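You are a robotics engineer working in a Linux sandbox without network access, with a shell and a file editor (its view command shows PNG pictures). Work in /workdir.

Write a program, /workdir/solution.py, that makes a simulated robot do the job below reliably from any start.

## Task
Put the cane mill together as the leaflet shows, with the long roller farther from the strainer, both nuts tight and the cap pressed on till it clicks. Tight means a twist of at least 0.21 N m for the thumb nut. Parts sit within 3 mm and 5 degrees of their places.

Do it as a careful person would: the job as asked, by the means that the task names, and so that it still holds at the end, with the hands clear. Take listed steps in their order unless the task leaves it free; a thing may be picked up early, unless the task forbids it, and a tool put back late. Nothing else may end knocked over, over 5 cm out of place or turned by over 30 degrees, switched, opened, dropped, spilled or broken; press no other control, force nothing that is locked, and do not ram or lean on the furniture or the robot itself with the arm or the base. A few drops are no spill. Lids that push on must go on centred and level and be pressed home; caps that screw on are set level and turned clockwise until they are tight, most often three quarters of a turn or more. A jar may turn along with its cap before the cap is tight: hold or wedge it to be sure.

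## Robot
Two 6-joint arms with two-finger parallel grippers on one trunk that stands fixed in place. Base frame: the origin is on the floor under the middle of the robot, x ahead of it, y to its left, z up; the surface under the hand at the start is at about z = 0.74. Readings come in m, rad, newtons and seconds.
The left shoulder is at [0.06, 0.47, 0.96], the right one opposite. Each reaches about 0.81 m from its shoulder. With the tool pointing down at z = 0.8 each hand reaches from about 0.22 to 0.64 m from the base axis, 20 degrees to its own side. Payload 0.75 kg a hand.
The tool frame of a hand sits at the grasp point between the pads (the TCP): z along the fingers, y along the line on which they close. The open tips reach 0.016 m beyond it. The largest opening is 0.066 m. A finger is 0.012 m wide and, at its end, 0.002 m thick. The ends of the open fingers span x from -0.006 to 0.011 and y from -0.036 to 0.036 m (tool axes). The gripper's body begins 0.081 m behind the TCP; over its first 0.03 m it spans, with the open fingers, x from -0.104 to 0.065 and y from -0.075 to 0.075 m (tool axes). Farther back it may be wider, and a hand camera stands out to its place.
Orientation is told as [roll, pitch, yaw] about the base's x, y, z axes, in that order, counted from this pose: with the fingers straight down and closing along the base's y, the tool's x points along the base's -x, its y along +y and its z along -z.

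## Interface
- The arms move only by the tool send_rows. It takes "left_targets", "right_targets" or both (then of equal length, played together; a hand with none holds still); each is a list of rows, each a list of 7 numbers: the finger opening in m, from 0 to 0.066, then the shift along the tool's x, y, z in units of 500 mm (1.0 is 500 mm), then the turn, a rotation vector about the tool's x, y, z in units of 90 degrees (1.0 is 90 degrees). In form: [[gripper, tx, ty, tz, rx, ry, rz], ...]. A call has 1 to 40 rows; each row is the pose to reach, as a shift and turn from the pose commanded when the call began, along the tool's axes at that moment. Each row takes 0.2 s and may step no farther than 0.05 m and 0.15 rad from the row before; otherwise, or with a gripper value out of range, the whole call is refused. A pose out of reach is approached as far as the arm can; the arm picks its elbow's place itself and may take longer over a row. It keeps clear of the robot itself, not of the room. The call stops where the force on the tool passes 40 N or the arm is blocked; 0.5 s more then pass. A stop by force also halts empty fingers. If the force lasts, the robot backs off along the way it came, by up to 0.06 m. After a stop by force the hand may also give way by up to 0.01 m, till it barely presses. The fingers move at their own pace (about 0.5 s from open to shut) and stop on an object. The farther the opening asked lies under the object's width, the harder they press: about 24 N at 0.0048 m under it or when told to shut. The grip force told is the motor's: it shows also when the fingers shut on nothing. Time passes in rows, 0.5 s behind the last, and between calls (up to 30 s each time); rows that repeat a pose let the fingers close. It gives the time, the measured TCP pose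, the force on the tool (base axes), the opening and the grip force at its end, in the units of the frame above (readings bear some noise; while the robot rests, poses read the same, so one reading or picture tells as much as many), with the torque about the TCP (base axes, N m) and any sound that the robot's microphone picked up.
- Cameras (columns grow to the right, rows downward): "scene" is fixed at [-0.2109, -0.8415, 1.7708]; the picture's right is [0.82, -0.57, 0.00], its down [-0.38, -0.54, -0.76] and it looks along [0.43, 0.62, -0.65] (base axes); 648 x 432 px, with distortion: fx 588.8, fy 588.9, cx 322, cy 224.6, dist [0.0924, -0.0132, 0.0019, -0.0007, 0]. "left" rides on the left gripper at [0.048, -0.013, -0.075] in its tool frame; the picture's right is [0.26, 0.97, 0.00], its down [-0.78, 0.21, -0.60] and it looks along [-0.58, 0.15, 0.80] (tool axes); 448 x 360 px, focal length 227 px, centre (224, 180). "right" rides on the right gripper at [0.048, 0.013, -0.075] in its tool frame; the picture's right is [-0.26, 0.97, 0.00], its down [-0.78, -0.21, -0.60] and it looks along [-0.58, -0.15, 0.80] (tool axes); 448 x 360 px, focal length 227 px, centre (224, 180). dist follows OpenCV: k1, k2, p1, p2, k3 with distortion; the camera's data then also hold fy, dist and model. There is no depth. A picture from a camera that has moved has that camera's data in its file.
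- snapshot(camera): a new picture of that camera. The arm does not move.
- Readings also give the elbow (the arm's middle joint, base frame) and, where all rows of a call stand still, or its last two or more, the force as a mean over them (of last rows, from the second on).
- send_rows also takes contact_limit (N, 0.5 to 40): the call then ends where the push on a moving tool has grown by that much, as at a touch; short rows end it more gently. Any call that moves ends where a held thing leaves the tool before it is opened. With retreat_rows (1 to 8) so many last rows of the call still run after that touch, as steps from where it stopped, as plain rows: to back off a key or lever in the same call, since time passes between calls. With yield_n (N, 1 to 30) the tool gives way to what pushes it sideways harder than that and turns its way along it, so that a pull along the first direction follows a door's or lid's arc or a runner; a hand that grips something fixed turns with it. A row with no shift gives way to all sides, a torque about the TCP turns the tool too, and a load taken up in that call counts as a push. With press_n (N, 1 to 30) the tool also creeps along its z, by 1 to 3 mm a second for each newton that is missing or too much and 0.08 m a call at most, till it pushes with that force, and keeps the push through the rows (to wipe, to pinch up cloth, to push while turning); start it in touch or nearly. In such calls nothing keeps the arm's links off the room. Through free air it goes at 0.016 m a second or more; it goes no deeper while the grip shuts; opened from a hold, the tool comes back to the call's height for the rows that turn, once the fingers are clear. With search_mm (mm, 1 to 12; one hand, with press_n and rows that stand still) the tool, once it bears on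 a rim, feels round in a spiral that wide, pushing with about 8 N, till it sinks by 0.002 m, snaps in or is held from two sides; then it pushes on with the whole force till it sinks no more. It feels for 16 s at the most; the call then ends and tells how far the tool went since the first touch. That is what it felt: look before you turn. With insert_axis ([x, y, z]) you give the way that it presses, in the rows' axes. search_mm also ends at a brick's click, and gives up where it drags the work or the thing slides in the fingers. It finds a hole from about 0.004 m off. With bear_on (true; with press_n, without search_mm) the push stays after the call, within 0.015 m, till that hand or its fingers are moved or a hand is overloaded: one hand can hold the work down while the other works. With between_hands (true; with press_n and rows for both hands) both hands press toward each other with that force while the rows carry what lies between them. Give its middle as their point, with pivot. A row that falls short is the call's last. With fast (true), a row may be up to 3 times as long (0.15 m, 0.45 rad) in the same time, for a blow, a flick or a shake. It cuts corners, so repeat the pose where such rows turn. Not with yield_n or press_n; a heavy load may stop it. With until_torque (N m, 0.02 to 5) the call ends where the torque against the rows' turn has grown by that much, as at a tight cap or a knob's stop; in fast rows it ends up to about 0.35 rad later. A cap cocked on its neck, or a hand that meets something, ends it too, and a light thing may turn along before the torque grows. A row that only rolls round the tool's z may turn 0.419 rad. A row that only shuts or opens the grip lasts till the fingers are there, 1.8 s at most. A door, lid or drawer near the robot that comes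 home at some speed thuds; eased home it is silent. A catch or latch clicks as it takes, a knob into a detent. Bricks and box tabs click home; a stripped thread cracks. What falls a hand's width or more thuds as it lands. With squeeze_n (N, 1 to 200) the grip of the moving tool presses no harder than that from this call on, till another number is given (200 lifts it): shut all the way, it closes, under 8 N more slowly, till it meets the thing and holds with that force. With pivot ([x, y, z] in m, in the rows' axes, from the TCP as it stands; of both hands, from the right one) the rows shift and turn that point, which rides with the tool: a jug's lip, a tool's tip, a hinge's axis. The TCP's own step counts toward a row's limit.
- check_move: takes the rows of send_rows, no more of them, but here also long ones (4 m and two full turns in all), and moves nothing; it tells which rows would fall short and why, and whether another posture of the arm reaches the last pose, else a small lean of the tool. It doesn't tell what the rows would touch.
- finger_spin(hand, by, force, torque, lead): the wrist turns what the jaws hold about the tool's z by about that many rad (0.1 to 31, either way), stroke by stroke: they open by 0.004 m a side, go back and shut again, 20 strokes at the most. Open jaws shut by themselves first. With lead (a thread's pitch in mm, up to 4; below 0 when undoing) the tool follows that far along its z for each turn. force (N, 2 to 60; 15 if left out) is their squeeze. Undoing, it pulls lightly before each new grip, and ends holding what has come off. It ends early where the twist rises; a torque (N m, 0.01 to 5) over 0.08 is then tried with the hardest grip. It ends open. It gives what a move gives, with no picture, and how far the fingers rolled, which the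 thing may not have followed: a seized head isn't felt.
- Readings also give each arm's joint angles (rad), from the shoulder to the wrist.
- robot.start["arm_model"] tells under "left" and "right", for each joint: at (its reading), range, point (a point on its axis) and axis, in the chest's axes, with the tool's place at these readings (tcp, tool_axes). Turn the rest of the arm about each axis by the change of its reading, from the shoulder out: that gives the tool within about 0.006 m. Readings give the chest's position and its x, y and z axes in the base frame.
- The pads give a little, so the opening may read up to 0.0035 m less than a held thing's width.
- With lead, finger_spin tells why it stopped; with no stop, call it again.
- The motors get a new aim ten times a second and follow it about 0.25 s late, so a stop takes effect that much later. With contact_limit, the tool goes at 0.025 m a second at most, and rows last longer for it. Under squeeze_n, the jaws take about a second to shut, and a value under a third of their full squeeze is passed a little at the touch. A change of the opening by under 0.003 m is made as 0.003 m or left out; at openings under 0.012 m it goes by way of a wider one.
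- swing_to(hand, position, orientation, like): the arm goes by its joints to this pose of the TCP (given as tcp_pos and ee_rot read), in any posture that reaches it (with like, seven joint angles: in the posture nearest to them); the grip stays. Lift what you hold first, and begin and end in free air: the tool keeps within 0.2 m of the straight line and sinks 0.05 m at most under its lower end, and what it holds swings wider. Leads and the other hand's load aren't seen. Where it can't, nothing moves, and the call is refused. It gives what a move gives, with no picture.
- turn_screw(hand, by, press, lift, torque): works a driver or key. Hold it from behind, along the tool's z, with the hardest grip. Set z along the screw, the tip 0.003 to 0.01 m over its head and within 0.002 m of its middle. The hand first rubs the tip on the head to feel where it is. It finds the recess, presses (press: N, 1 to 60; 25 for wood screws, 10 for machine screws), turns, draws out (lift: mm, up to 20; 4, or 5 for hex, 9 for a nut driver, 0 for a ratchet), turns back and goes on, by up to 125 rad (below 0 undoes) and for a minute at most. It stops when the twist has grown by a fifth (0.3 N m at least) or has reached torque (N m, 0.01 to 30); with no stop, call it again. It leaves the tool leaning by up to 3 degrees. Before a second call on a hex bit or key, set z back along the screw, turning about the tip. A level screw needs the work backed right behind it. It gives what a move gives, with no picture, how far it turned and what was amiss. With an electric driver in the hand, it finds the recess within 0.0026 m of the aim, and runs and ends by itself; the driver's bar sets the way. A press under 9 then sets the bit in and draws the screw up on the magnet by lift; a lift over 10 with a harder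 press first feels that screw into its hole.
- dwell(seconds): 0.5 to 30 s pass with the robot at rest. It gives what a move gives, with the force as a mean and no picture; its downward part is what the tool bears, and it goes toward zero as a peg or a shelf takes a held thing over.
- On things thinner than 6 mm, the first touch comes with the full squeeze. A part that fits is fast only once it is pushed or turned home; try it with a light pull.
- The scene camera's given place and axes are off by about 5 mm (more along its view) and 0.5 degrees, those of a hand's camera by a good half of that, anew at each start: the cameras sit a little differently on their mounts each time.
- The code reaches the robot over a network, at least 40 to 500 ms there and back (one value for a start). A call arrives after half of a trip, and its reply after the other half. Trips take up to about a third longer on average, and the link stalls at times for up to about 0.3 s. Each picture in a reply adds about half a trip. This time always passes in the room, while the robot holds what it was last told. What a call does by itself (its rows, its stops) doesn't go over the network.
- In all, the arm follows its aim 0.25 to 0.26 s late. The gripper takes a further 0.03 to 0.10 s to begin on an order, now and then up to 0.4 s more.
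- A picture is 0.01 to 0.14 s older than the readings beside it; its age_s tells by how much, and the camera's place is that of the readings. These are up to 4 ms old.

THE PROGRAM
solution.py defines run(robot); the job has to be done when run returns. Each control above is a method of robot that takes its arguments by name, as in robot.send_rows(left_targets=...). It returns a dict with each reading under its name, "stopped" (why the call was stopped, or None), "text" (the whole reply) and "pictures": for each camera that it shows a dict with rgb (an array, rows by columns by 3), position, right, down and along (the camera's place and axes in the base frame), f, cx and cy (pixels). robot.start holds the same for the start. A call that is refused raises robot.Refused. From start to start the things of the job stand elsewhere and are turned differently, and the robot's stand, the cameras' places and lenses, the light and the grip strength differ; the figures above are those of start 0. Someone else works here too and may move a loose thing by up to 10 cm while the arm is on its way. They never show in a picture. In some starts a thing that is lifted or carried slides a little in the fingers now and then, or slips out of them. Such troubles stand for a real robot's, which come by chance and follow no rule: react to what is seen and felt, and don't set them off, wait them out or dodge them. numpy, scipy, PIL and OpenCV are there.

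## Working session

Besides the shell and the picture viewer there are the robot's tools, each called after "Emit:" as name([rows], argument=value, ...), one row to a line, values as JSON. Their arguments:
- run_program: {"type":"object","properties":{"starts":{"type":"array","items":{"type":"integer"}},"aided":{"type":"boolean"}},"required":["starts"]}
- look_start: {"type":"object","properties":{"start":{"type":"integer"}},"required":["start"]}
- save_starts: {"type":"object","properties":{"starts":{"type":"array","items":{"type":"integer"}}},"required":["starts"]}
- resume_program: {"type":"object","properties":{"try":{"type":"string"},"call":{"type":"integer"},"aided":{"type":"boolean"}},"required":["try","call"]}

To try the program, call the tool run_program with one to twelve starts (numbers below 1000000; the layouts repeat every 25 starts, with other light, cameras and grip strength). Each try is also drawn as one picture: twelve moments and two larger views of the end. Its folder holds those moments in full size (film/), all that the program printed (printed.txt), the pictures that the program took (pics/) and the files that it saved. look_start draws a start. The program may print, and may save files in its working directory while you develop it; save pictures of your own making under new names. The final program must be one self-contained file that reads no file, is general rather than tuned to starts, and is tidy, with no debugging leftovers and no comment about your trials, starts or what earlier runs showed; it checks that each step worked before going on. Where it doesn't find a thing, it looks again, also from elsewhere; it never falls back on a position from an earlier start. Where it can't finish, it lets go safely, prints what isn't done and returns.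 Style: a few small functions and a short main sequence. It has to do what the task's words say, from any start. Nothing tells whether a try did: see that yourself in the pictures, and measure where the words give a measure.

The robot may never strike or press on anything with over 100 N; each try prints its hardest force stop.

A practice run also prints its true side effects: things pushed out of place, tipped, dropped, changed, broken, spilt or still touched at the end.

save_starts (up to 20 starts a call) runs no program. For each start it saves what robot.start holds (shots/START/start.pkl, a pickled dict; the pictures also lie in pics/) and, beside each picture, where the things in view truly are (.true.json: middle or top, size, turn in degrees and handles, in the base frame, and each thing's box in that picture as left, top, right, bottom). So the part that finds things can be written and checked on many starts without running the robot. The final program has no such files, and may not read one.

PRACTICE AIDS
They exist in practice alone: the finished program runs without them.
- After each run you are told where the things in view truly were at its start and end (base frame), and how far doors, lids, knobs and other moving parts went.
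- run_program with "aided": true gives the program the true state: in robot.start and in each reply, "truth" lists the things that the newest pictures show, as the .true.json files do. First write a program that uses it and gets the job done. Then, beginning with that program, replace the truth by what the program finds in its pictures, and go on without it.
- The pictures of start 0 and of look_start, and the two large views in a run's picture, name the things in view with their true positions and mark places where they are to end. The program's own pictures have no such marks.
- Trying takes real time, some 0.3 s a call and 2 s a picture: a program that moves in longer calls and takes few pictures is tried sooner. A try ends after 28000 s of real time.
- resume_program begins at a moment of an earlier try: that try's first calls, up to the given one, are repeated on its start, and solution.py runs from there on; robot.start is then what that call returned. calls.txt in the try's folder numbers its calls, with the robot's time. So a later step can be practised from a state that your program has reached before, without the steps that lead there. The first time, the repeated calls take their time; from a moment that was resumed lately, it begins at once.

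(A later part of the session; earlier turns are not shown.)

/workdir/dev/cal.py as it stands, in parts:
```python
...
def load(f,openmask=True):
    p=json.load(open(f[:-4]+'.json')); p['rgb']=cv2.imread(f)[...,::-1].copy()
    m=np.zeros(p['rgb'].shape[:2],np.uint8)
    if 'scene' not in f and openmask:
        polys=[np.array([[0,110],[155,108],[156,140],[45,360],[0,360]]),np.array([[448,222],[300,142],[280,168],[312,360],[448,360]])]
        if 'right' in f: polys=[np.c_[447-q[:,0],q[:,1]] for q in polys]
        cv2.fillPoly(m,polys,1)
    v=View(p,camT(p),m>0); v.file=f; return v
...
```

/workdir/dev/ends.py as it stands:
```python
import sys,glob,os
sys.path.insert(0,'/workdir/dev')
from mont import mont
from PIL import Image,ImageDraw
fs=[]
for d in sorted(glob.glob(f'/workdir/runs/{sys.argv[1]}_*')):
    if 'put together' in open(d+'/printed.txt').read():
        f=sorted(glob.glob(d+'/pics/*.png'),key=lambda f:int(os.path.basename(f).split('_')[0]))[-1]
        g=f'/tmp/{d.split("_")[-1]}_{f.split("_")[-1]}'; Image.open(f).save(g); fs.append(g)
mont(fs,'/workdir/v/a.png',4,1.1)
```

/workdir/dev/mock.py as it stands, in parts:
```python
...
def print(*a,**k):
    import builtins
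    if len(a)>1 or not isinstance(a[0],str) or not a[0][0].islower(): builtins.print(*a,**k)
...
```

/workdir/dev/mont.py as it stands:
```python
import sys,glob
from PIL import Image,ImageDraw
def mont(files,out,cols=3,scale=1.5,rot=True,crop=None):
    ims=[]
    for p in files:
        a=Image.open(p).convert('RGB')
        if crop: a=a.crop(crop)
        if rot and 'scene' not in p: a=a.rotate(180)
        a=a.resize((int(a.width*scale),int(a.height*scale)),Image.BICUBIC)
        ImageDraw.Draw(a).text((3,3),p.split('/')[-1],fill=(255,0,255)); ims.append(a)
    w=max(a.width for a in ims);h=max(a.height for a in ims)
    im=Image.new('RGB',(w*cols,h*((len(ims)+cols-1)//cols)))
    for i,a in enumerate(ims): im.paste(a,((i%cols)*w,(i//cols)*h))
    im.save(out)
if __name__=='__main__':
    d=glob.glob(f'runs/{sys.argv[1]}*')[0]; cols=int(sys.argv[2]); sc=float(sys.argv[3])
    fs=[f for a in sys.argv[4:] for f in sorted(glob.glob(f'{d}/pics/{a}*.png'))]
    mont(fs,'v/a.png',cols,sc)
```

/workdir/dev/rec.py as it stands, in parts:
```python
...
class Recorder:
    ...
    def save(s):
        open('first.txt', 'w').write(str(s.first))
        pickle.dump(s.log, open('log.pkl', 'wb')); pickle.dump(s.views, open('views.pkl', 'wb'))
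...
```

Emit:
run_program(starts=[236,237,238,239,240,241,242,243,244,245,246,247])

```text
start 236: the program ran to its end; ended at 2567 s after 932 calls; force stops 0; side effects: none; picture: runs/053_start236/film.png
truly, at the start (base frame, m): bronze bush middle [0.315, 0.272, 0.75], turned 30.0 degrees; bronze bush middle [0.387, 0.196, 0.75], turned -56.0 degrees; bronze bush middle [0.342, 0.113, 0.75], turned -145.0 degrees; bronze bush middle [0.364, -0.328, 0.75], turned 94.0 degrees; juice strainer middle [0.497, 0.104, 0.76], turned 175.0 degrees; feed guide middle [0.34, -0.121, 0.78], turned 106.0 degrees; long roller middle [0.546, 0.042, 0.787], turned 166.0 degrees; mill gear middle [0.647, -0.217, 0.751], turned 63.0 degrees; short roller middle [0.664, -0.038, 0.804], turned -11.0 degrees; mill gear middle [0.492, -0.346, 0.751], turned -4.0 degrees; mill bridge middle [0.492, 0.311, 0.745], turned -85.0 degrees; mill crank middle [0.444, -0.433, 0.769], turned -175.0 degrees; thumb nut middle [0.342, -0.449, 0.748], turned 98.0 degrees; shaft cap middle [0.299, -0.354, 0.748], turned 110.0 degrees; cane mill base middle [0.502, -0.1, 0.82], turned -90.0 degrees
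truly, at the end (base frame, m): bronze bush middle [0.52, -0.128, 0.885], turned 67.0 degrees; bronze bush middle [0.52, -0.074, 0.885], turned 166.0 degrees; juice strainer middle [0.473, -0.174, 0.792], turned 79.0 degrees; feed guide middle [0.471, -0.1, 0.824], turned -90.0 degrees; long roller middle [0.52, -0.074, 0.868], turned 56.0 degrees; mill gear middle [0.519, -0.128, 0.907], turned 110.0 degrees; short roller middle [0.52, -0.127, 0.854], turned 17.0 degrees; mill gear middle [0.52, -0.074, 0.907], turned 146.0 degrees; mill bridge middle [0.521, -0.101, 0.881], turned -90.0 degrees; mill crank middle [0.564, -0.104, 0.945], turned -34.0 degrees; thumb nut middle [0.52, -0.008, 0.895], turned 172.0 degrees; thumb nut middle [0.52, -0.192, 0.895], turned 74.0 degrees; shaft cap middle [0.52, -0.074, 0.944], turned -112.0 degrees
The mill is put together.

start 237: the program ran to its end; ended at 2164 s after 833 calls; force stops 0; side effects: none; picture: runs/053_start237/film.png
truly, at the start (base frame, m): bronze bush middle [0.282, 0.433, 0.75], turned -29.0 degrees; bronze bush middle [0.278, 0.107, 0.75], turned -126.0 degrees; bronze bush middle [0.289, 0.3, 0.75], turned 165.0 degrees; bronze bush middle [0.283, -0.185, 0.75], turned -18.0 degrees; juice strainer middle [0.247, 0.006, 0.76], turned -114.0 degrees; feed guide middle [0.636, 0.052, 0.78], turned -47.0 degrees; long roller middle [0.672, 0.144, 0.818], turned 131.0 degrees; mill gear middle [0.38, -0.173, 0.751], turned -106.0 degrees; short roller middle [0.356, 0.21, 0.775], turned 92.0 degrees; mill gear middle [0.271, -0.308, 0.751], turned -30.0 degrees; mill bridge middle [0.365, 0.275, 0.745], turned -90.0 degrees; mill crank middle [0.526, -0.091, 0.769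], turned 87.0 degrees; thumb nut middle [0.284, 0.363, 0.748], turned -42.0 degrees; thumb nut middle [0.394, -0.292, 0.748], turned -3.0 degrees; shaft cap middle [0.235, -0.077, 0.748], turned 155.0 degrees; cane mill base middle [0.402, 0.0, 0.82], turned -90.0 degrees
truly, at the end (base frame, m): bronze bush middle [0.421, -0.027, 0.885], turned -136.0 degrees; juice strainer middle [0.375, -0.073, 0.792], turned 25.0 degrees; feed guide middle [0.371, 0.0, 0.824], turned -90.0 degrees; long roller middle [0.42, 0.027, 0.868], turned 9.0 degrees; mill gear middle [0.42, -0.028, 0.907], turned -82.0 degrees; short roller middle [0.42, -0.028, 0.854], turned -80.0 degrees; mill gear middle [0.42, 0.027, 0.907], turned -80.0 degrees; mill bridge middle [0.42, -0.001, 0.881], turned -90.0 degrees; mill crank middle [0.367, 0.018, 0.945], turned -171.0 degrees; thumb nut middle [0.42, -0.092, 0.895], turned 152.0 degrees; thumb nut middle [0.42, 0.092, 0.895], turned -104.0 degrees; shaft cap middle [0.42, 0.027, 0.944], turned 71.0 degrees; roller holder middle [0.488, 0.279, 0.752], turned -92.0 degrees
The mill is put together.

start 238: the program ran to its end; ended at 2050 s after 790 calls; force stops 0; side effects: none; picture: runs/053_start238/film.png
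truly, at the start (base frame, m): bronze bush middle [0.237, 0.193, 0.75], turned 46.0 degrees; bronze bush middle [0.589, 0.075, 0.75], turned 92.0 degrees; bronze bush middle [0.41, 0.105, 0.75], turned -16.0 degrees; bronze bush middle [0.469, -0.537, 0.75], turned 16.0 degrees; juice strainer middle [0.355, -0.396, 0.76], turned 123.0 degrees; feed guide middle [0.611, -0.006, 0.78], turned -150.0 degrees; long roller middle [0.318, 0.289, 0.818], turned 62.0 degrees; mill gear middle [0.567, -0.247, 0.751], turned -64.0 degrees; short roller middle [0.454, 0.29, 0.804], turned 71.0 degrees; mill gear middle [0.376, -0.256, 0.751], turned -17.0 degrees; mill bridge middle [0.419, 0.254, 0.745], turned -82.0 degrees; mill crank middle [0.49, -0.419, 0.769], turned 27.0 degrees; thumb nut middle [0.316, 0.377, 0.748], turned -7.0 degrees; thumb nut middle [0.29, -0.413, 0.748], turned 115.0 degrees; shaft cap middle [0.325, -0.012, 0.748], turned -6.0 degrees; roller holder middle [0.53, 0.225, 0.752], turned -90.0 degrees
truly, at the end (base frame, m): bronze bush middle [0.47, -0.077, 0.885], turned 78.0 degrees; bronze bush middle [0.47, -0.023, 0.886], turned 6.0 degrees; juice strainer middle [0.423, -0.122, 0.792], turned -113.0 degrees; feed guide middle [0.421, -0.049, 0.824], turned -90.0 degrees; long roller middle [0.47, -0.022, 0.868], turned 166.0 degrees; mill gear middle [0.47, -0.023, 0.907], turned -13.0 degrees; short roller middle [0.471, -0.077, 0.854], turned -89.0 degrees; mill gear middle [0.471, -0.077, 0.907], turned -90.0 degrees; mill bridge middle [0.47, -0.049, 0.881], turned -90.0 degrees; mill crank middle [0.522, -0.036, 0.945], turned -14.0 degrees; thumb nut middle [0.47, 0.042, 0.895], turned 53.0 degrees; thumb nut middle [0.47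, -0.142, 0.895], turned 22.0 degrees; shaft cap middle [0.47, -0.022, 0.944], turned -17.0 degrees
The mill is put together.

start 239: the program ran to its end; ended at 2302 s after 828 calls; force stops 0; side effects: none; picture: runs/053_start239/film.png
truly, at the start (base frame, m): bronze bush middle [0.324, 0.243, 0.75], turned -165.0 degrees; bronze bush middle [0.346, 0.421, 0.75], turned -160.0 degrees; bronze bush middle [0.342, -0.189, 0.75], turned -154.0 degrees; bronze bush middle [0.379, -0.43, 0.75], turned -45.0 degrees; juice strainer middle [0.328, -0.1, 0.76], turned -62.0 degrees; feed guide middle [0.368, -0.015, 0.78], turned 54.0 degrees; long roller middle [0.336, 0.334, 0.818], turned 67.0 degrees; mill gear middle [0.379, -0.278, 0.751], turned -87.0 degrees; short roller middle [0.482, 0.248, 0.804], turned 25.0 degrees; mill gear middle [0.505, -0.376, 0.751], turned 118.0 degrees; mill bridge middle [0.384, 0.165, 0.745], turned 5.0 degrees; mill crank middle [0.509, -0.229, 0.769], turned -7.0 degrees; thumb nut middle [0.462, 0.468, 0.748], turned 8.0 degrees; thumb nut middle [0.503, -0.166, 0.748], turned 108.0 degrees; shaft cap middle [0.335, -0.364, 0.748], turned -69.0 degrees; cane mill base middle [0.502, 0.0, 0.82], turned -90.0 degrees
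truly, at the end (base frame, m): bronze bush middle [0.519, 0.027, 0.887], turned -92.0 degrees; bronze bush middle [0.52, -0.027, 0.885], turned -121.0 degrees; juice strainer middle [0.475, -0.072, 0.792], turned -12.0 degrees; long roller middle [0.519, 0.027, 0.868], turned 175.0 degrees; mill gear middle [0.52, 0.027, 0.907], turned 176.0 degrees; short roller middle [0.52, -0.027, 0.854], turned 80.0 degrees; mill bridge middle [0.519, -0.001, 0.881], turned -90.0 degrees; mill crank middle [0.515, -0.026, 0.947], turned -95.0 degrees; thumb nut middle [0.52, 0.092, 0.895], turned -122.0 degrees; shaft cap middle [0.519, 0.027, 0.944], turned 179.0 degrees
The mill is put together.

start 240: the program ran to its end; ended at 2135 s after 767 calls; force stops 0; side effects: none; picture: runs/053_start240/film.png
truly, at the start (base frame, m): bronze bush middle [0.621, 0.198, 0.75], turned 164.0 degrees; bronze bush middle [0.287, 0.09, 0.75], turned 8.0 degrees; bronze bush middle [0.332, 0.158, 0.75], turned 45.0 degrees; bronze bush middle [0.628, -0.252, 0.75], turned -49.0 degrees; juice strainer middle [0.315, -0.113, 0.76], turned 51.0 degrees; feed guide middle [0.295, 0.033, 0.78], turned 11.0 degrees; long roller middle [0.339, 0.268, 0.818], turned 135.0 degrees; mill gear middle [0.497, -0.223, 0.751], turned -39.0 degrees; short roller middle [0.602, 0.034, 0.804], turned 77.0 degrees; mill gear middle [0.589, -0.433, 0.751], turned 85.0 degrees; mill bridge middle [0.441, 0.221, 0.745], turned -95.0 degrees; mill crank middle [0.415, -0.362, 0.769], turned 114.0 degrees; thumb nut middle [0.267, 0.327, 0.748], turned 68.0 degrees; thumb nut middle [0.291, -0.318, 0.748], turned -58.0 degrees; shaft cap middle [0.316, -0.401, 0.748],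 turned 161.0 degrees; cane mill base middle [0.452, -0.05, 0.82], turned -90.0 degrees
truly, at the end (base frame, m): bronze bush middle [0.471, -0.077, 0.886], turned 166.0 degrees; bronze bush middle [0.47, -0.023, 0.886], turned -1.0 degrees; juice strainer middle [0.425, -0.121, 0.792], turned 111.0 degrees; feed guide middle [0.421, -0.05, 0.824], turned -89.0 degrees; long roller middle [0.47, -0.023, 0.868], turned -123.0 degrees; mill gear middle [0.471, -0.078, 0.907], turned -39.0 degrees; short roller middle [0.471, -0.078, 0.854], turned 139.0 degrees; mill gear middle [0.47, -0.023, 0.907], turned 146.0 degrees; mill bridge middle [0.47, -0.05, 0.881], turned 90.0 degrees; mill crank middle [0.515, -0.052, 0.945], turned -33.0 degrees; thumb nut middle [0.47, 0.042, 0.895], turned 131.0 degrees; thumb nut middle [0.47, -0.142, 0.895], turned -5.0 degrees; shaft cap middle [0.47, -0.023, 0.944], turned -50.0 degrees
The mill is put together.

start 241: the program ran to its end; ended at 2250 s after 767 calls; force stops 0; side effects: none; picture: runs/053_start241/film.png
truly, at the start (base frame, m): bronze bush middle [0.273, 0.077, 0.75], turned -9.0 degrees; bronze bush middle [0.283, 0.363, 0.75], turned -113.0 degrees; bronze bush middle [0.248, 0.023, 0.75], turned -74.0 degrees; bronze bush middle [0.566, 0.15, 0.75], turned -172.0 degrees; juice strainer middle [0.562, 0.287, 0.76], turned -109.0 degrees; feed guide middle [0.21, 0.211, 0.78], turned -91.0 degrees; long roller middle [0.654, 0.345, 0.818], turned -62.0 degrees; mill gear middle [0.558, -0.017, 0.751], turned 57.0 degrees; short roller middle [0.647, 0.505, 0.804], turned -40.0 degrees; mill gear middle [0.308, -0.226, 0.751], turned -19.0 degrees; mill bridge middle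 [0.372, 0.464, 0.745], turned -103.0 degrees; mill crank middle [0.413, -0.035, 0.769], turned 148.0 degrees; thumb nut middle [0.226, 0.378, 0.748], turned -107.0 degrees; thumb nut middle [0.534, -0.19, 0.748], turned 135.0 degrees; shaft cap middle [0.245, -0.091, 0.748], turned 75.0 degrees; cane mill base middle [0.402, 0.2, 0.82], turned -90.0 degrees
truly, at the end (base frame, m): juice strainer middle [0.373, 0.128, 0.792], turned -140.0 degrees; feed guide middle [0.37, 0.2, 0.824], turned -90.0 degrees; long roller middle [0.42, 0.227, 0.868], turned 173.0 degrees; mill gear middle [0.419, 0.227, 0.907], turned 83.0 degrees; short roller middle [0.419, 0.173, 0.854], turned -159.0 degrees; mill gear middle [0.419, 0.173, 0.907], turned -67.0 degrees; mill bridge middle [0.419, 0.2, 0.881], turned -90.0 degrees; mill crank middle [0.366, 0.234, 0.945], turned 173.0 degrees; thumb nut middle [0.42, 0.292, 0.895], turned -79.0 degrees; thumb nut middle [0.42, 0.108, 0.895], turned 169.0 degrees; shaft cap middle [0.419, 0.227, 0.944], turned 121.0 degrees; roller holder middle [0.48, 0.475, 0.752], turned -90.0 degrees; cane mill base middle [0.402, 0.2, 0.82], turned -90.0 degrees
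The mill is put together.

start 242: the program ran to its end; ended at 2154 s after 774 calls; force stops 0; side effects: none; picture: runs/053_start242/film.png
truly, at the start (base frame, m): bronze bush middle [0.278, -0.099, 0.75], turned -36.0 degrees; bronze bush middle [0.223, 0.165, 0.75], turned 46.0 degrees; bronze bush middle [0.446, -0.156, 0.75], turned 173.0 degrees; bronze bush middle [0.247, -0.204, 0.75], turned 28.0 degrees; juice strainer middle [0.301, 0.163, 0.76], turned -13.0 degrees; feed guide middle [0.264, 0.074, 0.78], turned 177.0 degrees; long roller middle [0.538, -0.028, 0.818], turned 69.0 degrees; mill gear middle [0.561, -0.251, 0.751], turned 33.0 degrees; short roller middle [0.287, 0.252, 0.804], turned 143.0 degrees; mill gear middle [0.422, -0.392, 0.751], turned -39.0 degrees; mill bridge middle [0.374, 0.248, 0.745], turned -85.0 degrees; mill crank middle [0.373, -0.224, 0.769], turned 163.0 degrees; thumb nut middle [0.35, 0.402, 0.748], turned 24.0 degrees; thumb nut middle [0.578, -0.103, 0.748], turned -120.0 degrees; shaft cap middle [0.251, -0.334, 0.748], turned -105.0 degrees; cane mill base middle [0.402, 0.0, 0.82], turned -90.0 degrees
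truly, at the end (base frame, m): bronze bush middle [0.42, 0.027, 0.886], turned 126.0 degrees; bronze bush middle [0.42, -0.027, 0.887], turned 174.0 degrees; juice strainer middle [0.373, -0.073, 0.792], turned -125.0 degrees; feed guide middle [0.37, -0.001, 0.824], turned -90.0 degrees; long roller middle [0.42, 0.027, 0.868], turned -24.0 degrees; mill gear middle [0.42, -0.028, 0.907], turned 68.0 degrees; short roller middle [0.42, -0.028, 0.854], turned -112.0 degrees; mill gear middle [0.42, 0.027, 0.907], turned -114.0 degrees; mill bridge middle [0.42, 0.0, 0.881], turned -91.0 degrees; mill crank middle [0.371, 0.049, 0.945], turned 156.0 degrees; thumb nut middle [0.42, 0.092, 0.895], turned -72.0 degrees; thumb nut middle [0.42, -0.092, 0.895], turned -139.0 degrees; shaft cap middle [0.42, 0.027, 0.944], turned -157.0 degrees; roller holder middle [0.48, 0.275, 0.752], turned -90.0 degrees
The mill is put together.

start 243: the program ran to its end; ended at 3308 s after 950 calls; force stops 0; side effects: none; picture: runs/053_start243/film.png
truly, at the start (base frame, m): bronze bush middle [0.335, 0.042, 0.75], turned -138.0 degrees; bronze bush middle [0.29, 0.152, 0.75], turned 3.0 degrees; bronze bush middle [0.333, -0.249, 0.75], turned -143.0 degrees; bronze bush middle [0.266, -0.143, 0.75], turned 54.0 degrees; juice strainer middle [0.614, -0.025, 0.76], turned -110.0 degrees; feed guide middle [0.586, -0.179, 0.78], turned 55.0 degrees; long roller middle [0.535, 0.393, 0.764], turned 6.0 degrees; mill gear middle [0.547, -0.334, 0.751], turned 91.0 degrees; short roller middle [0.593, 0.035, 0.764], turned -172.0 degrees; mill gear middle [0.422, -0.314, 0.751], turned -162.0 degrees; mill bridge middle [0.398, 0.277, 0.745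], turned -78.0 degrees; mill crank middle [0.35, -0.473, 0.769], turned 122.0 degrees; thumb nut middle [0.271, -0.021, 0.748], turned 49.0 degrees; thumb nut middle [0.329, -0.124, 0.748], turned -108.0 degrees; shaft cap middle [0.46, -0.518, 0.748], turned 55.0 degrees; cane mill base middle [0.452, -0.1, 0.82], turned -90.0 degrees
truly, at the end (base frame, m): bronze bush middle [0.47, -0.073, 0.797], turned -151.0 degrees; bronze bush middle [0.29, 0.152, 0.75], turned 3.0 degrees; bronze bush middle [0.469, -0.128, 0.797], turned -119.0 degrees; bronze bush middle [0.266, -0.143, 0.75], turned 54.0 degrees; juice strainer middle [0.424, -0.173, 0.792], turned 54.0 degrees; feed guide middle [0.586, -0.179, 0.78], turned 55.0 degrees; long roller middle [0.493, -0.128, 0.857], turned 172.0 degrees; mill gear middle [0.547, -0.334, 0.751], turned 91.0 degrees; short roller middle [0.55, 0.041, 0.764], turned 179.0 degrees; mill gear middle [0.422, -0.314, 0.751], turned -162.0 degrees; mill bridge middle [0.398, 0.277, 0.745], turned -78.0 degrees; mill crank middle [0.35, -0.473, 0.769], turned 122.0 degrees; thumb nut middle [0.271, -0.021, 0.748], turned 49.0 degrees; thumb nut middle [0.329, -0.124, 0.748], turned -108.0 degrees; shaft cap middle [0.46, -0.518, 0.748], turned 55.0 degrees
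short roller: the short roller is not where it was
short roller: the short roller is not where it was
short roller: the short roller is not where it was
short roller: the short roller is nowhere to be seen
short roller: the short roller is not in its seat
short roller: the short roller is nowhere to be seen
short roller: the short roller is nowhere to be seen
short roller: the short roller is nowhere to be seen
Not done: short roller, long roller, guide, bridge, bush, bush, nut, nut, gear, gear, crank, cap

start 244: the program ran to its end; ended at 2380 s after 906 calls; force stops 0; side effects: none; picture: runs/053_start244/film.png
truly, at the start (base frame, m): bronze bush middle [0.359, 0.262, 0.75], turned 82.0 degrees; bronze bush middle [0.396, 0.337, 0.75], turned 129.0 degrees; bronze bush middle [0.533, -0.463, 0.75], turned -27.0 degrees; bronze bush middle [0.36, -0.289, 0.75], turned 138.0 degrees; juice strainer middle [0.394, -0.033, 0.76], turned -154.0 degrees; feed guide middle [0.417, 0.2, 0.78], turned 95.0 degrees; long roller middle [0.493, 0.247, 0.818], turned -138.0 degrees; mill gear middle [0.682, -0.334, 0.751], turned 50.0 degrees; short roller middle [0.682, 0.091, 0.804], turned -53.0 degrees; mill gear middle [0.449, -0.297, 0.751], turned -138.0 degrees; mill bridge middle [0.53, 0.25, 0.745], turned -93.0 degrees; mill crank middle [0.581, -0.184, 0.769], turned -24.0 degrees; thumb nut middle [0.51, 0.4, 0.748], turned -107.0 degrees; thumb nut middle [0.481, -0.196, 0.748], turned 4.0 degrees; shaft cap middle [0.393, -0.158, 0.748], turned 172.0 degrees; cane mill base middle [0.552, 0.0, 0.82], turned -90.0 degrees
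truly, at the end (base frame, m): bronze bush middle [0.539, -0.049, 0.885], turned 9.0 degrees; bronze bush middle [0.552, 0.004, 0.885], turned -126.0 degrees; juice strainer middle [0.485, -0.081, 0.792], turned -151.0 degrees; feed guide middle [0.497, -0.011, 0.824], turned -104.0 degrees; long roller middle [0.552, 0.005, 0.868], turned 121.0 degrees; mill gear middle [0.539, -0.049, 0.907], turned 79.0 degrees; short roller middle [0.539, -0.048, 0.854], turned -9.0 degrees; mill gear middle [0.552, 0.004, 0.907], turned 120.0 degrees; mill bridge middle [0.546, -0.022, 0.881], turned -104.0 degrees; mill crank middle [0.579, -0.042, 0.945], turned -59.0 degrees; thumb nut middle [0.567, 0.067, 0.895], turned -21.0 degrees; thumb nut middle [0.525, -0.112, 0.895], turned -49.0 degrees; shaft cap middle [0.552, 0.004, 0.944], turned -91.0 degrees
The mill is put together.

start 245: the program ran to its end; ended at 2295 s after 813 calls; force stops 0; side effects: none; picture: runs/053_start245/film.png
truly, at the start (base frame, m): bronze bush middle [0.345, 0.463, 0.75], turned 133.0 degrees; bronze bush middle [0.316, 0.065, 0.75], turned -137.0 degrees; bronze bush middle [0.351, -0.108, 0.75], turned 140.0 degrees; bronze bush middle [0.455, -0.171, 0.75], turned 65.0 degrees; juice strainer middle [0.348, -0.223, 0.76], turned -47.0 degrees; feed guide middle [0.666, 0.076, 0.78], turned -90.0 degrees; long roller middle [0.545, 0.483, 0.818], turned -145.0 degrees; mill gear middle [0.56, -0.362, 0.751], turned 30.0 degrees; short roller middle [0.342, 0.148, 0.804], turned -172.0 degrees; mill gear middle [0.426, -0.323, 0.751], turned -95.0 degrees; mill bridge middle [0.485, 0.304, 0.745], turned -99.0 degrees; mill crank middle [0.566,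 -0.243, 0.769], turned 1.0 degrees; thumb nut middle [0.4, 0.286, 0.748], turned 147.0 degrees; thumb nut middle [0.648, -0.129, 0.748], turned 46.0 degrees; shaft cap middle [0.393, 0.013, 0.748], turned 82.0 degrees; cane mill base middle [0.502, 0.05, 0.82], turned -90.0 degrees
truly, at the end (base frame, m): feed guide middle [0.47, 0.049, 0.824], turned -90.0 degrees; long roller middle [0.52, 0.078, 0.868], turned 148.0 degrees; mill gear middle [0.52, 0.022, 0.907], turned 106.0 degrees; short roller middle [0.52, 0.023, 0.854], turned -74.0 degrees; mill gear middle [0.52, 0.078, 0.907], turned 59.0 degrees; mill bridge middle [0.52, 0.051, 0.881], turned -90.0 degrees; mill crank middle [0.566, 0.05, 0.945], turned -31.0 degrees; thumb nut middle [0.52, 0.142, 0.895], turned -147.0 degrees; thumb nut middle [0.52, -0.042, 0.895], turned 29.0 degrees; shaft cap middle [0.52, 0.078, 0.944], turned 103.0 degrees; roller holder middle [0.58, 0.325, 0.752], turned -90.0 degrees
The mill is put together.

start 246: the program ran to its end; ended at 2396 s after 929 calls; force stops 0; side effects: none; picture: runs/053_start246/film.png
truly, at the start (base frame, m): bronze bush middle [0.482, 0.169, 0.75], turned 112.0 degrees; bronze bush middle [0.319, 0.222, 0.75], turned 69.0 degrees; bronze bush middle [0.33, -0.452, 0.75], turned -26.0 degrees; bronze bush middle [0.322, -0.119, 0.75], turned 73.0 degrees; juice strainer middle [0.364, -0.013, 0.76], turned 124.0 degrees; feed guide middle [0.367, 0.143, 0.78], turned 66.0 degrees; long roller middle [0.511, 0.283, 0.764], turned -109.0 degrees; mill gear middle [0.444, -0.348, 0.751], turned 6.0 degrees; short roller middle [0.399, 0.251, 0.804], turned 104.0 degrees; mill gear middle [0.345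, -0.35, 0.751], turned -53.0 degrees; mill bridge middle [0.57, 0.403, 0.745], turned -130.0 degrees; mill crank middle [0.592, -0.246, 0.769], turned -171.0 degrees; thumb nut middle [0.391, 0.351, 0.748], turned 163.0 degrees; thumb nut middle [0.517, -0.339, 0.748], turned 169.0 degrees; shaft cap middle [0.453, -0.243, 0.748], turned 62.0 degrees; cane mill base middle [0.502, -0.05, 0.82], turned -90.0 degrees
truly, at the end (base frame, m): bronze bush middle [0.52, -0.077, 0.885], turned 157.0 degrees; bronze bush middle [0.52, -0.024, 0.886], turned -35.0 degrees; juice strainer middle [0.474, -0.12, 0.792], turned 147.0 degrees; long roller middle [0.521, -0.023, 0.868], turned 94.0 degrees; mill bridge middle [0.52, -0.05, 0.881], turned -90.0 degrees; mill crank middle [0.467, -0.027, 0.945], turned -176.0 degrees; thumb nut middle [0.52, 0.042, 0.895], turned 34.0 degrees
bridge: stopped in row 6 (left hand): the held thing left the tool; the commanded pose is now the measured one
The mill is put together.

start 247: the program ran to its end; ended at 2627 s after 918 calls; force stops 0; side effects: none; picture: runs/053_start247/film.png
truly, at the start (base frame, m): bronze bush middle [0.352, 0.15, 0.75], turned -125.0 degrees; bronze bush middle [0.402, 0.281, 0.75], turned 65.0 degrees; bronze bush middle [0.334, -0.127, 0.75], turned -134.0 degrees; bronze bush middle [0.502, -0.162, 0.75], turned -176.0 degrees; juice strainer middle [0.339, 0.063, 0.76], turned -15.0 degrees; feed guide middle [0.447, -0.103, 0.78], turned -8.0 degrees; long roller middle [0.665, 0.36, 0.818], turned 38.0 degrees; mill gear middle [0.643, -0.116, 0.751], turned 180.0 degrees; short roller middle [0.632, 0.164, 0.804], turned 68.0 degrees; mill gear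 middle [0.511, -0.279, 0.751], turned 92.0 degrees; mill bridge middle [0.488, 0.329, 0.745], turned -90.0 degrees; mill crank middle [0.389, -0.216, 0.769], turned -88.0 degrees; thumb nut middle [0.344, 0.449, 0.748], turned 51.0 degrees; thumb nut middle [0.418, -0.374, 0.748], turned 24.0 degrees; shaft cap middle [0.668, -0.279, 0.748], turned -3.0 degrees; cane mill base middle [0.502, 0.05, 0.82], turned -90.0 degrees
truly, at the end (base frame, m): bronze bush middle [0.521, 0.077, 0.885], turned -119.0 degrees; juice strainer middle [0.475, -0.021, 0.792], turned -36.0 degrees; feed guide middle [0.471, 0.049, 0.824], turned -90.0 degrees; long roller middle [0.52, 0.077, 0.868], turned -34.0 degrees; mill gear middle [0.521, 0.023, 0.907], turned -156.0 degrees; short roller middle [0.521, 0.023, 0.854], turned 21.0 degrees; mill gear middle [0.52, 0.077, 0.907], turned 55.0 degrees; mill bridge middle [0.521, 0.05, 0.881], turned -90.0 degrees; mill crank middle [0.565, 0.047, 0.945], turned -35.0 degrees; thumb nut middle [0.52, 0.142, 0.895], turned 114.0 degrees; thumb nut middle [0.52, -0.042, 0.895], turned -58.0 degrees; shaft cap middle [0.52, 0.077, 0.944], turned -23.0 degrees; roller holder middle [0.58, 0.325, 0.752], turned -90.0 degrees
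The mill is put together.
```

```bash
cd /workdir; python dev/ends.py 053; cp v/a.png v/ends053.png; python - <<'E'
import glob,os,json,sys
import numpy as np
from PIL import Image
sys.path.insert(0,'dev')
from mont import mont
out=[]
for s,P,n,r in ((245,[0.475,-0.022,0.80],2,70),(239,[0.47,0,0.83],2,110),(246,[0.47,-0.05,0.83],2,110),(239,[0.52,-0.04,0.9],1,150),(246,[0.52,-0.07,0.9],1,150)):
    fs=sorted(glob.glob(f'runs/053_start{s}/pics/*.png'),key=lambda f:int(os.path.basename(f).split('_')[0])); k=0
    for f in fs[::-1]:
        j=json.load(open(f[:-4]+'.json'))
        d=np.array(P)-np.array(j['position']); z=d@np.array(j['along'])
        u=j['cx']+j['f']*(d@np.array(j['right']))/z; v=j['cy']+j['f']*(d@np.array(j['down']))/z
        if z>0 and 90<u<358 and 170<v<325 and j['position'][0]<P[0]+0.02:
            im=Image.open(f).crop((int(u-r),int(v-r),int(u+r),int(v+r))).resize((420,420),Image.LANCZOS); g=f'/tmp/{s}_{r}_'+os.path.basename(f); im.save(g); out.append(g); k+=1
        if k==n: break
    print(s,os.path.basename(fs[-1]))
mont(out,'/workdir/v/a.png',4,1.0)
E
```

```text
245 873_left.png
239 889_right.png
246 992_right.png
239 889_right.png
246 992_right.png
```

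View /workdir/v/ends053.png

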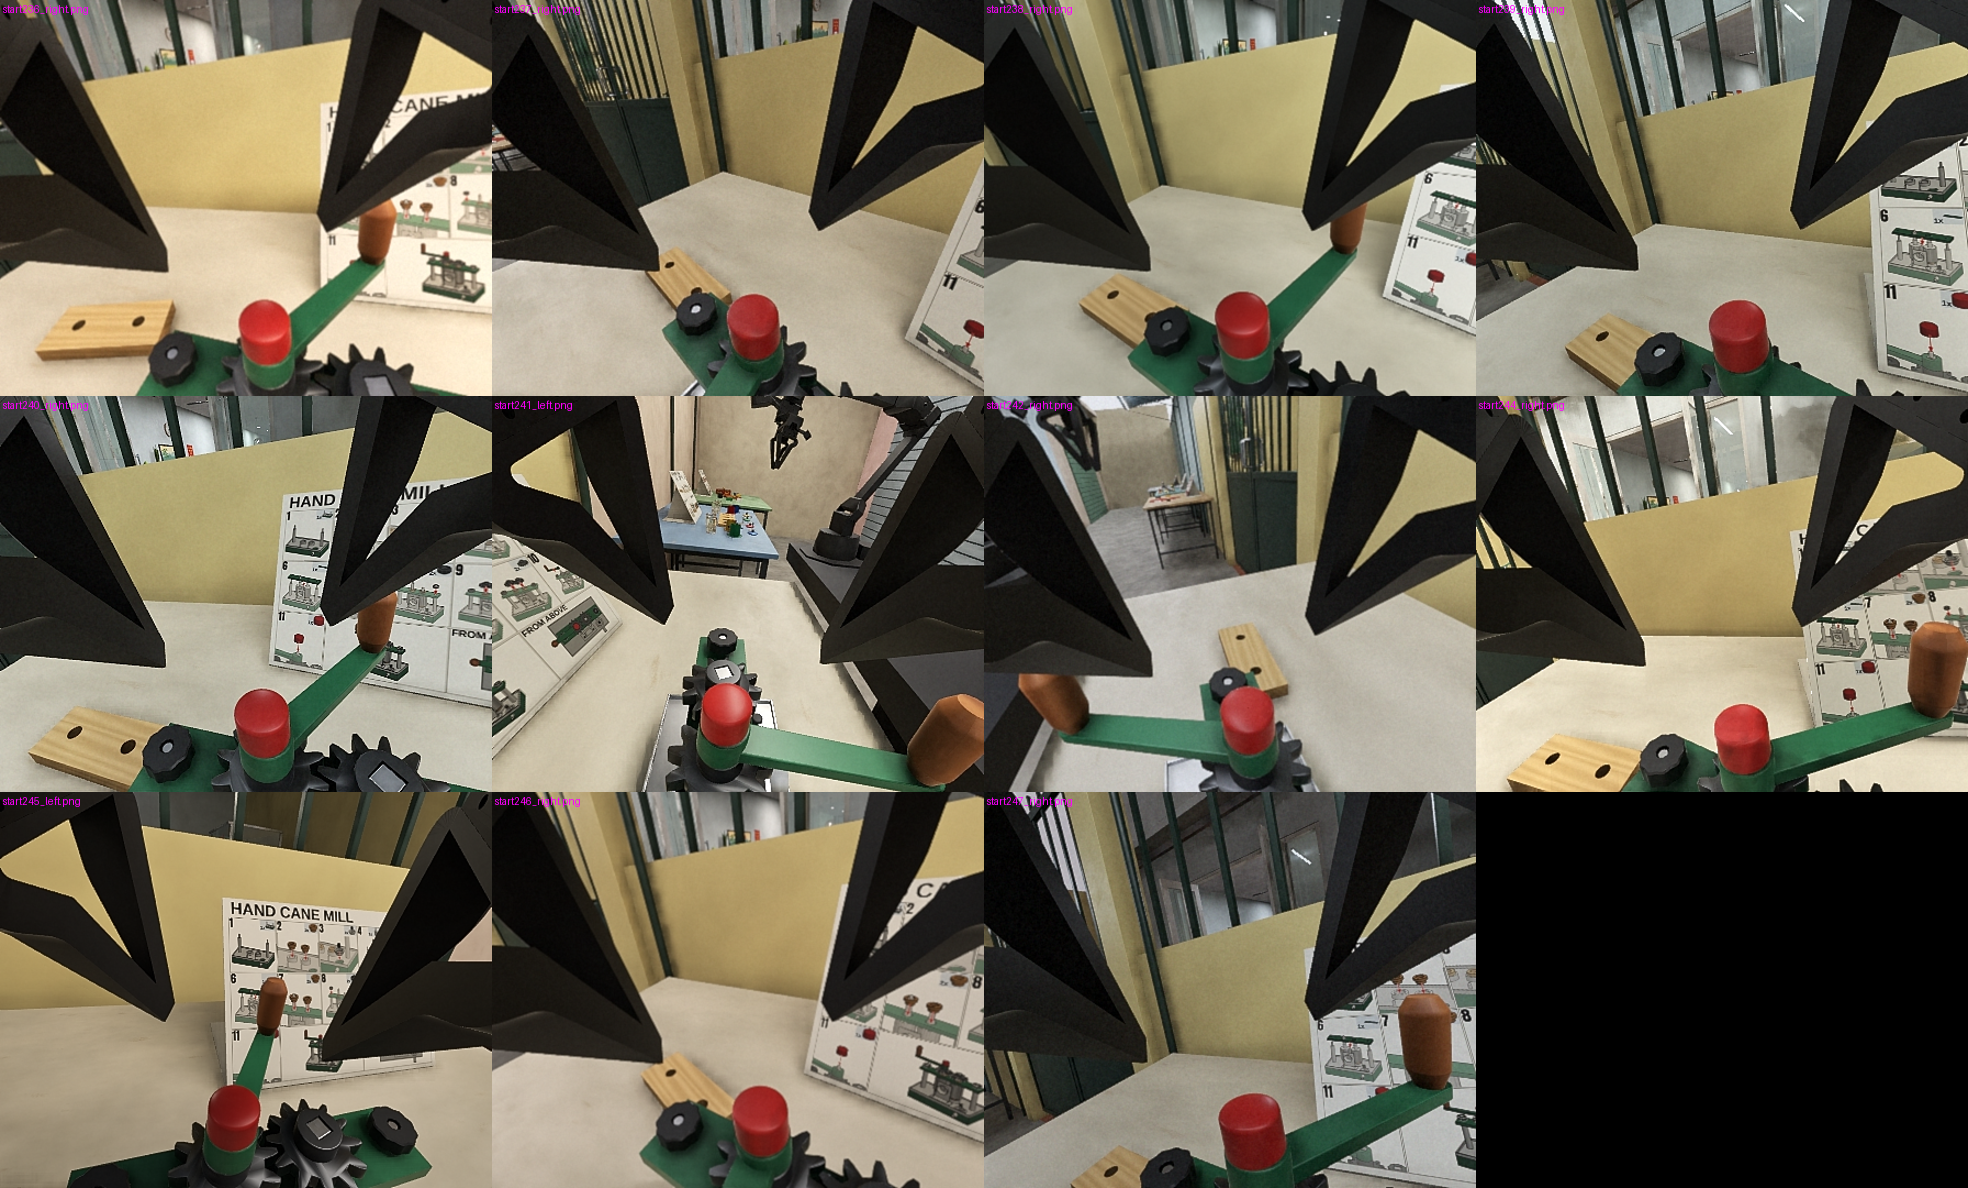

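View /workdir/v/a.png

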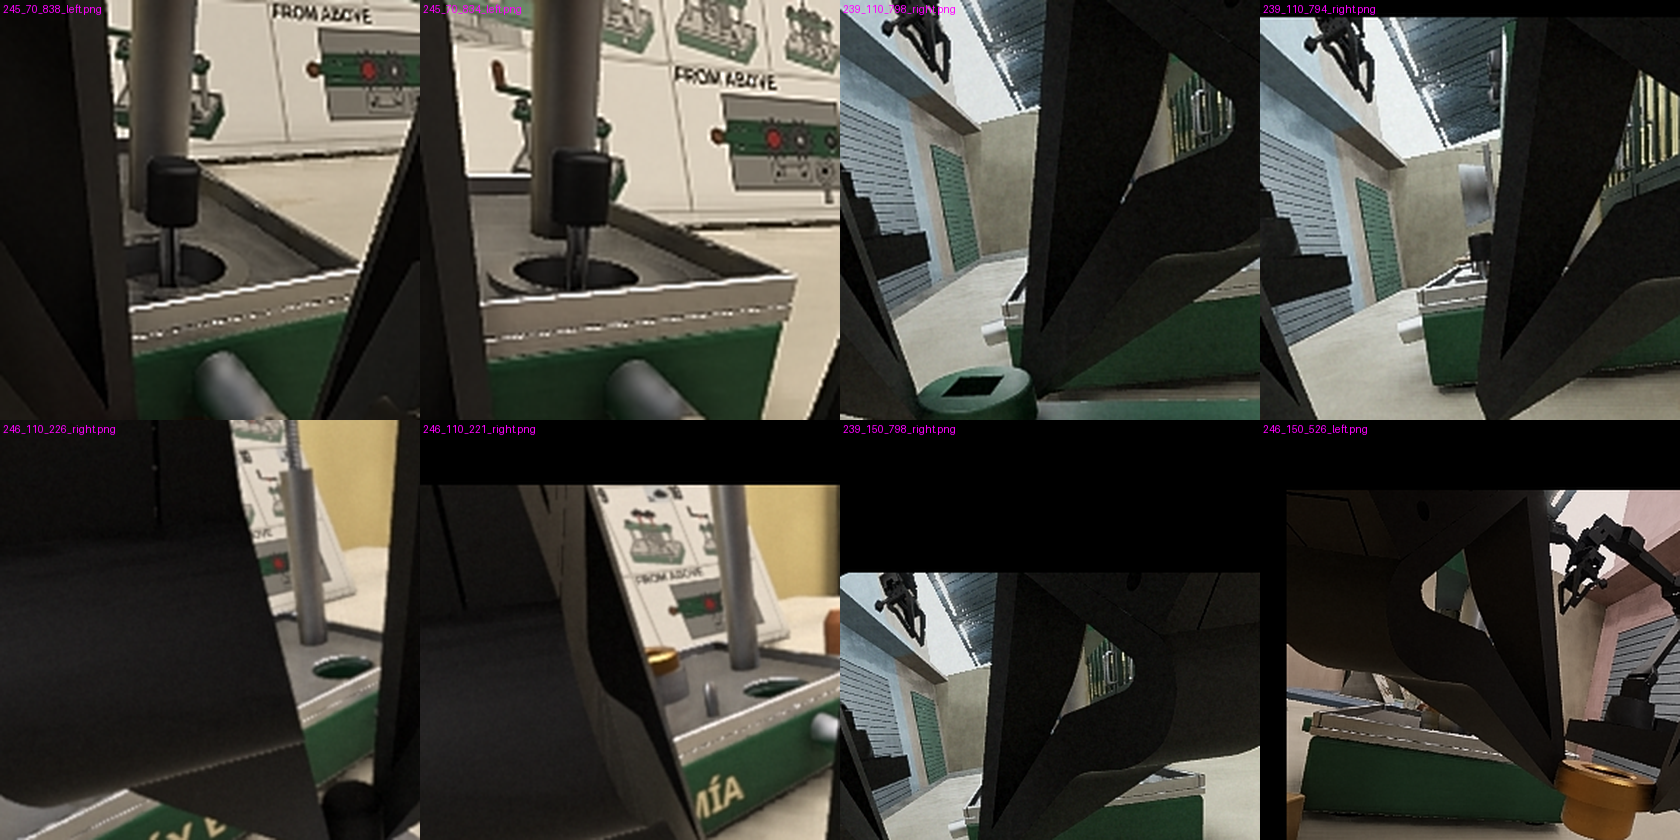

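View /workdir/runs/053_start243/film.png

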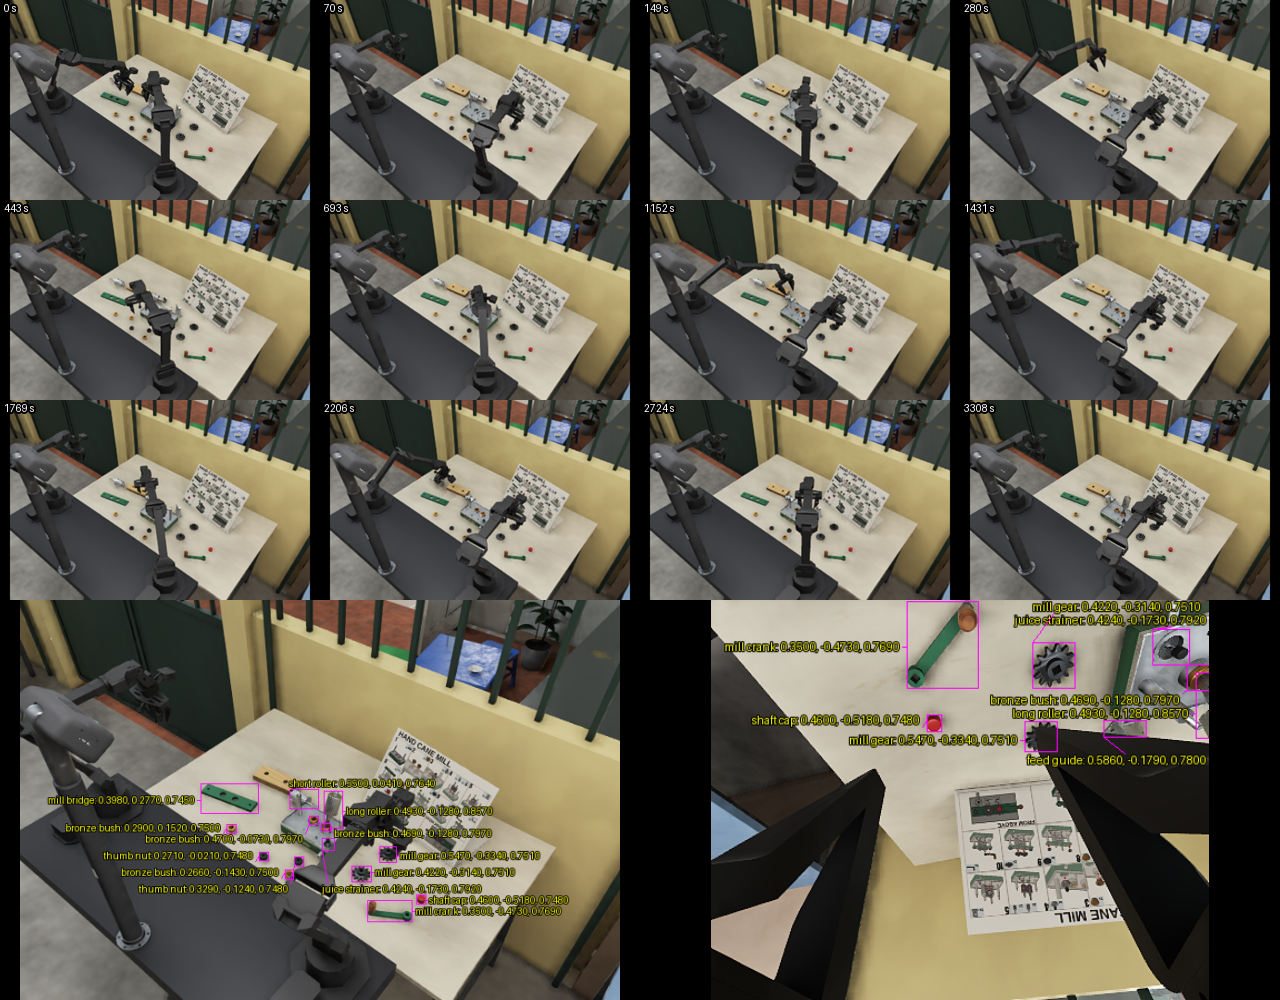

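```bash
cd /workdir; python - <<'E'
import glob,os,json,sys
import numpy as np
from PIL import Image
sys.path.insert(0,'dev')
from mont import mont
out=[]
for s,y in ((239,0),(246,-0.05)):
  fs=sorted(glob.glob(f'runs/053_start{s}/pics/*.png'),key=lambda f:int(os.path.basename(f).split('_')[0]))
  for P,n,vmax in (([0.47,y,0.80],2,340),([0.52,y-0.027,0.91],2,290),([0.52,y-0.092,0.9],2,300)):
    k=0; last=1e9
    for f in fs[::-1]:
        j=json.load(open(f[:-4]+'.json')); num=int(os.path.basename(f).split('_')[0])
        d=np.array(P)-np.array(j['position']); z=d@np.array(j['along'])
        u=j['cx']+j['f']*(d@np.array(j['right']))/z; v=j['cy']+j['f']*(d@np.array(j['down']))/z
        if z>0 and 40<u<408 and 215<v<vmax and j['position'][2]>0.93 and num<last-12:
            g=f'/tmp/{s}_'+os.path.basename(f); Image.open(f).save(g); out.append(g); k+=1; last=num
        if k==n: break
mont(out,'/workdir/v/a.png',4,1.1)
a=[Image.open(sorted(glob.glob(f'runs/053_start{s}/film/*.png'))[-1]) for s in (239,246)]; print(a[0].size)
E
```

```text
(640, 400)
```

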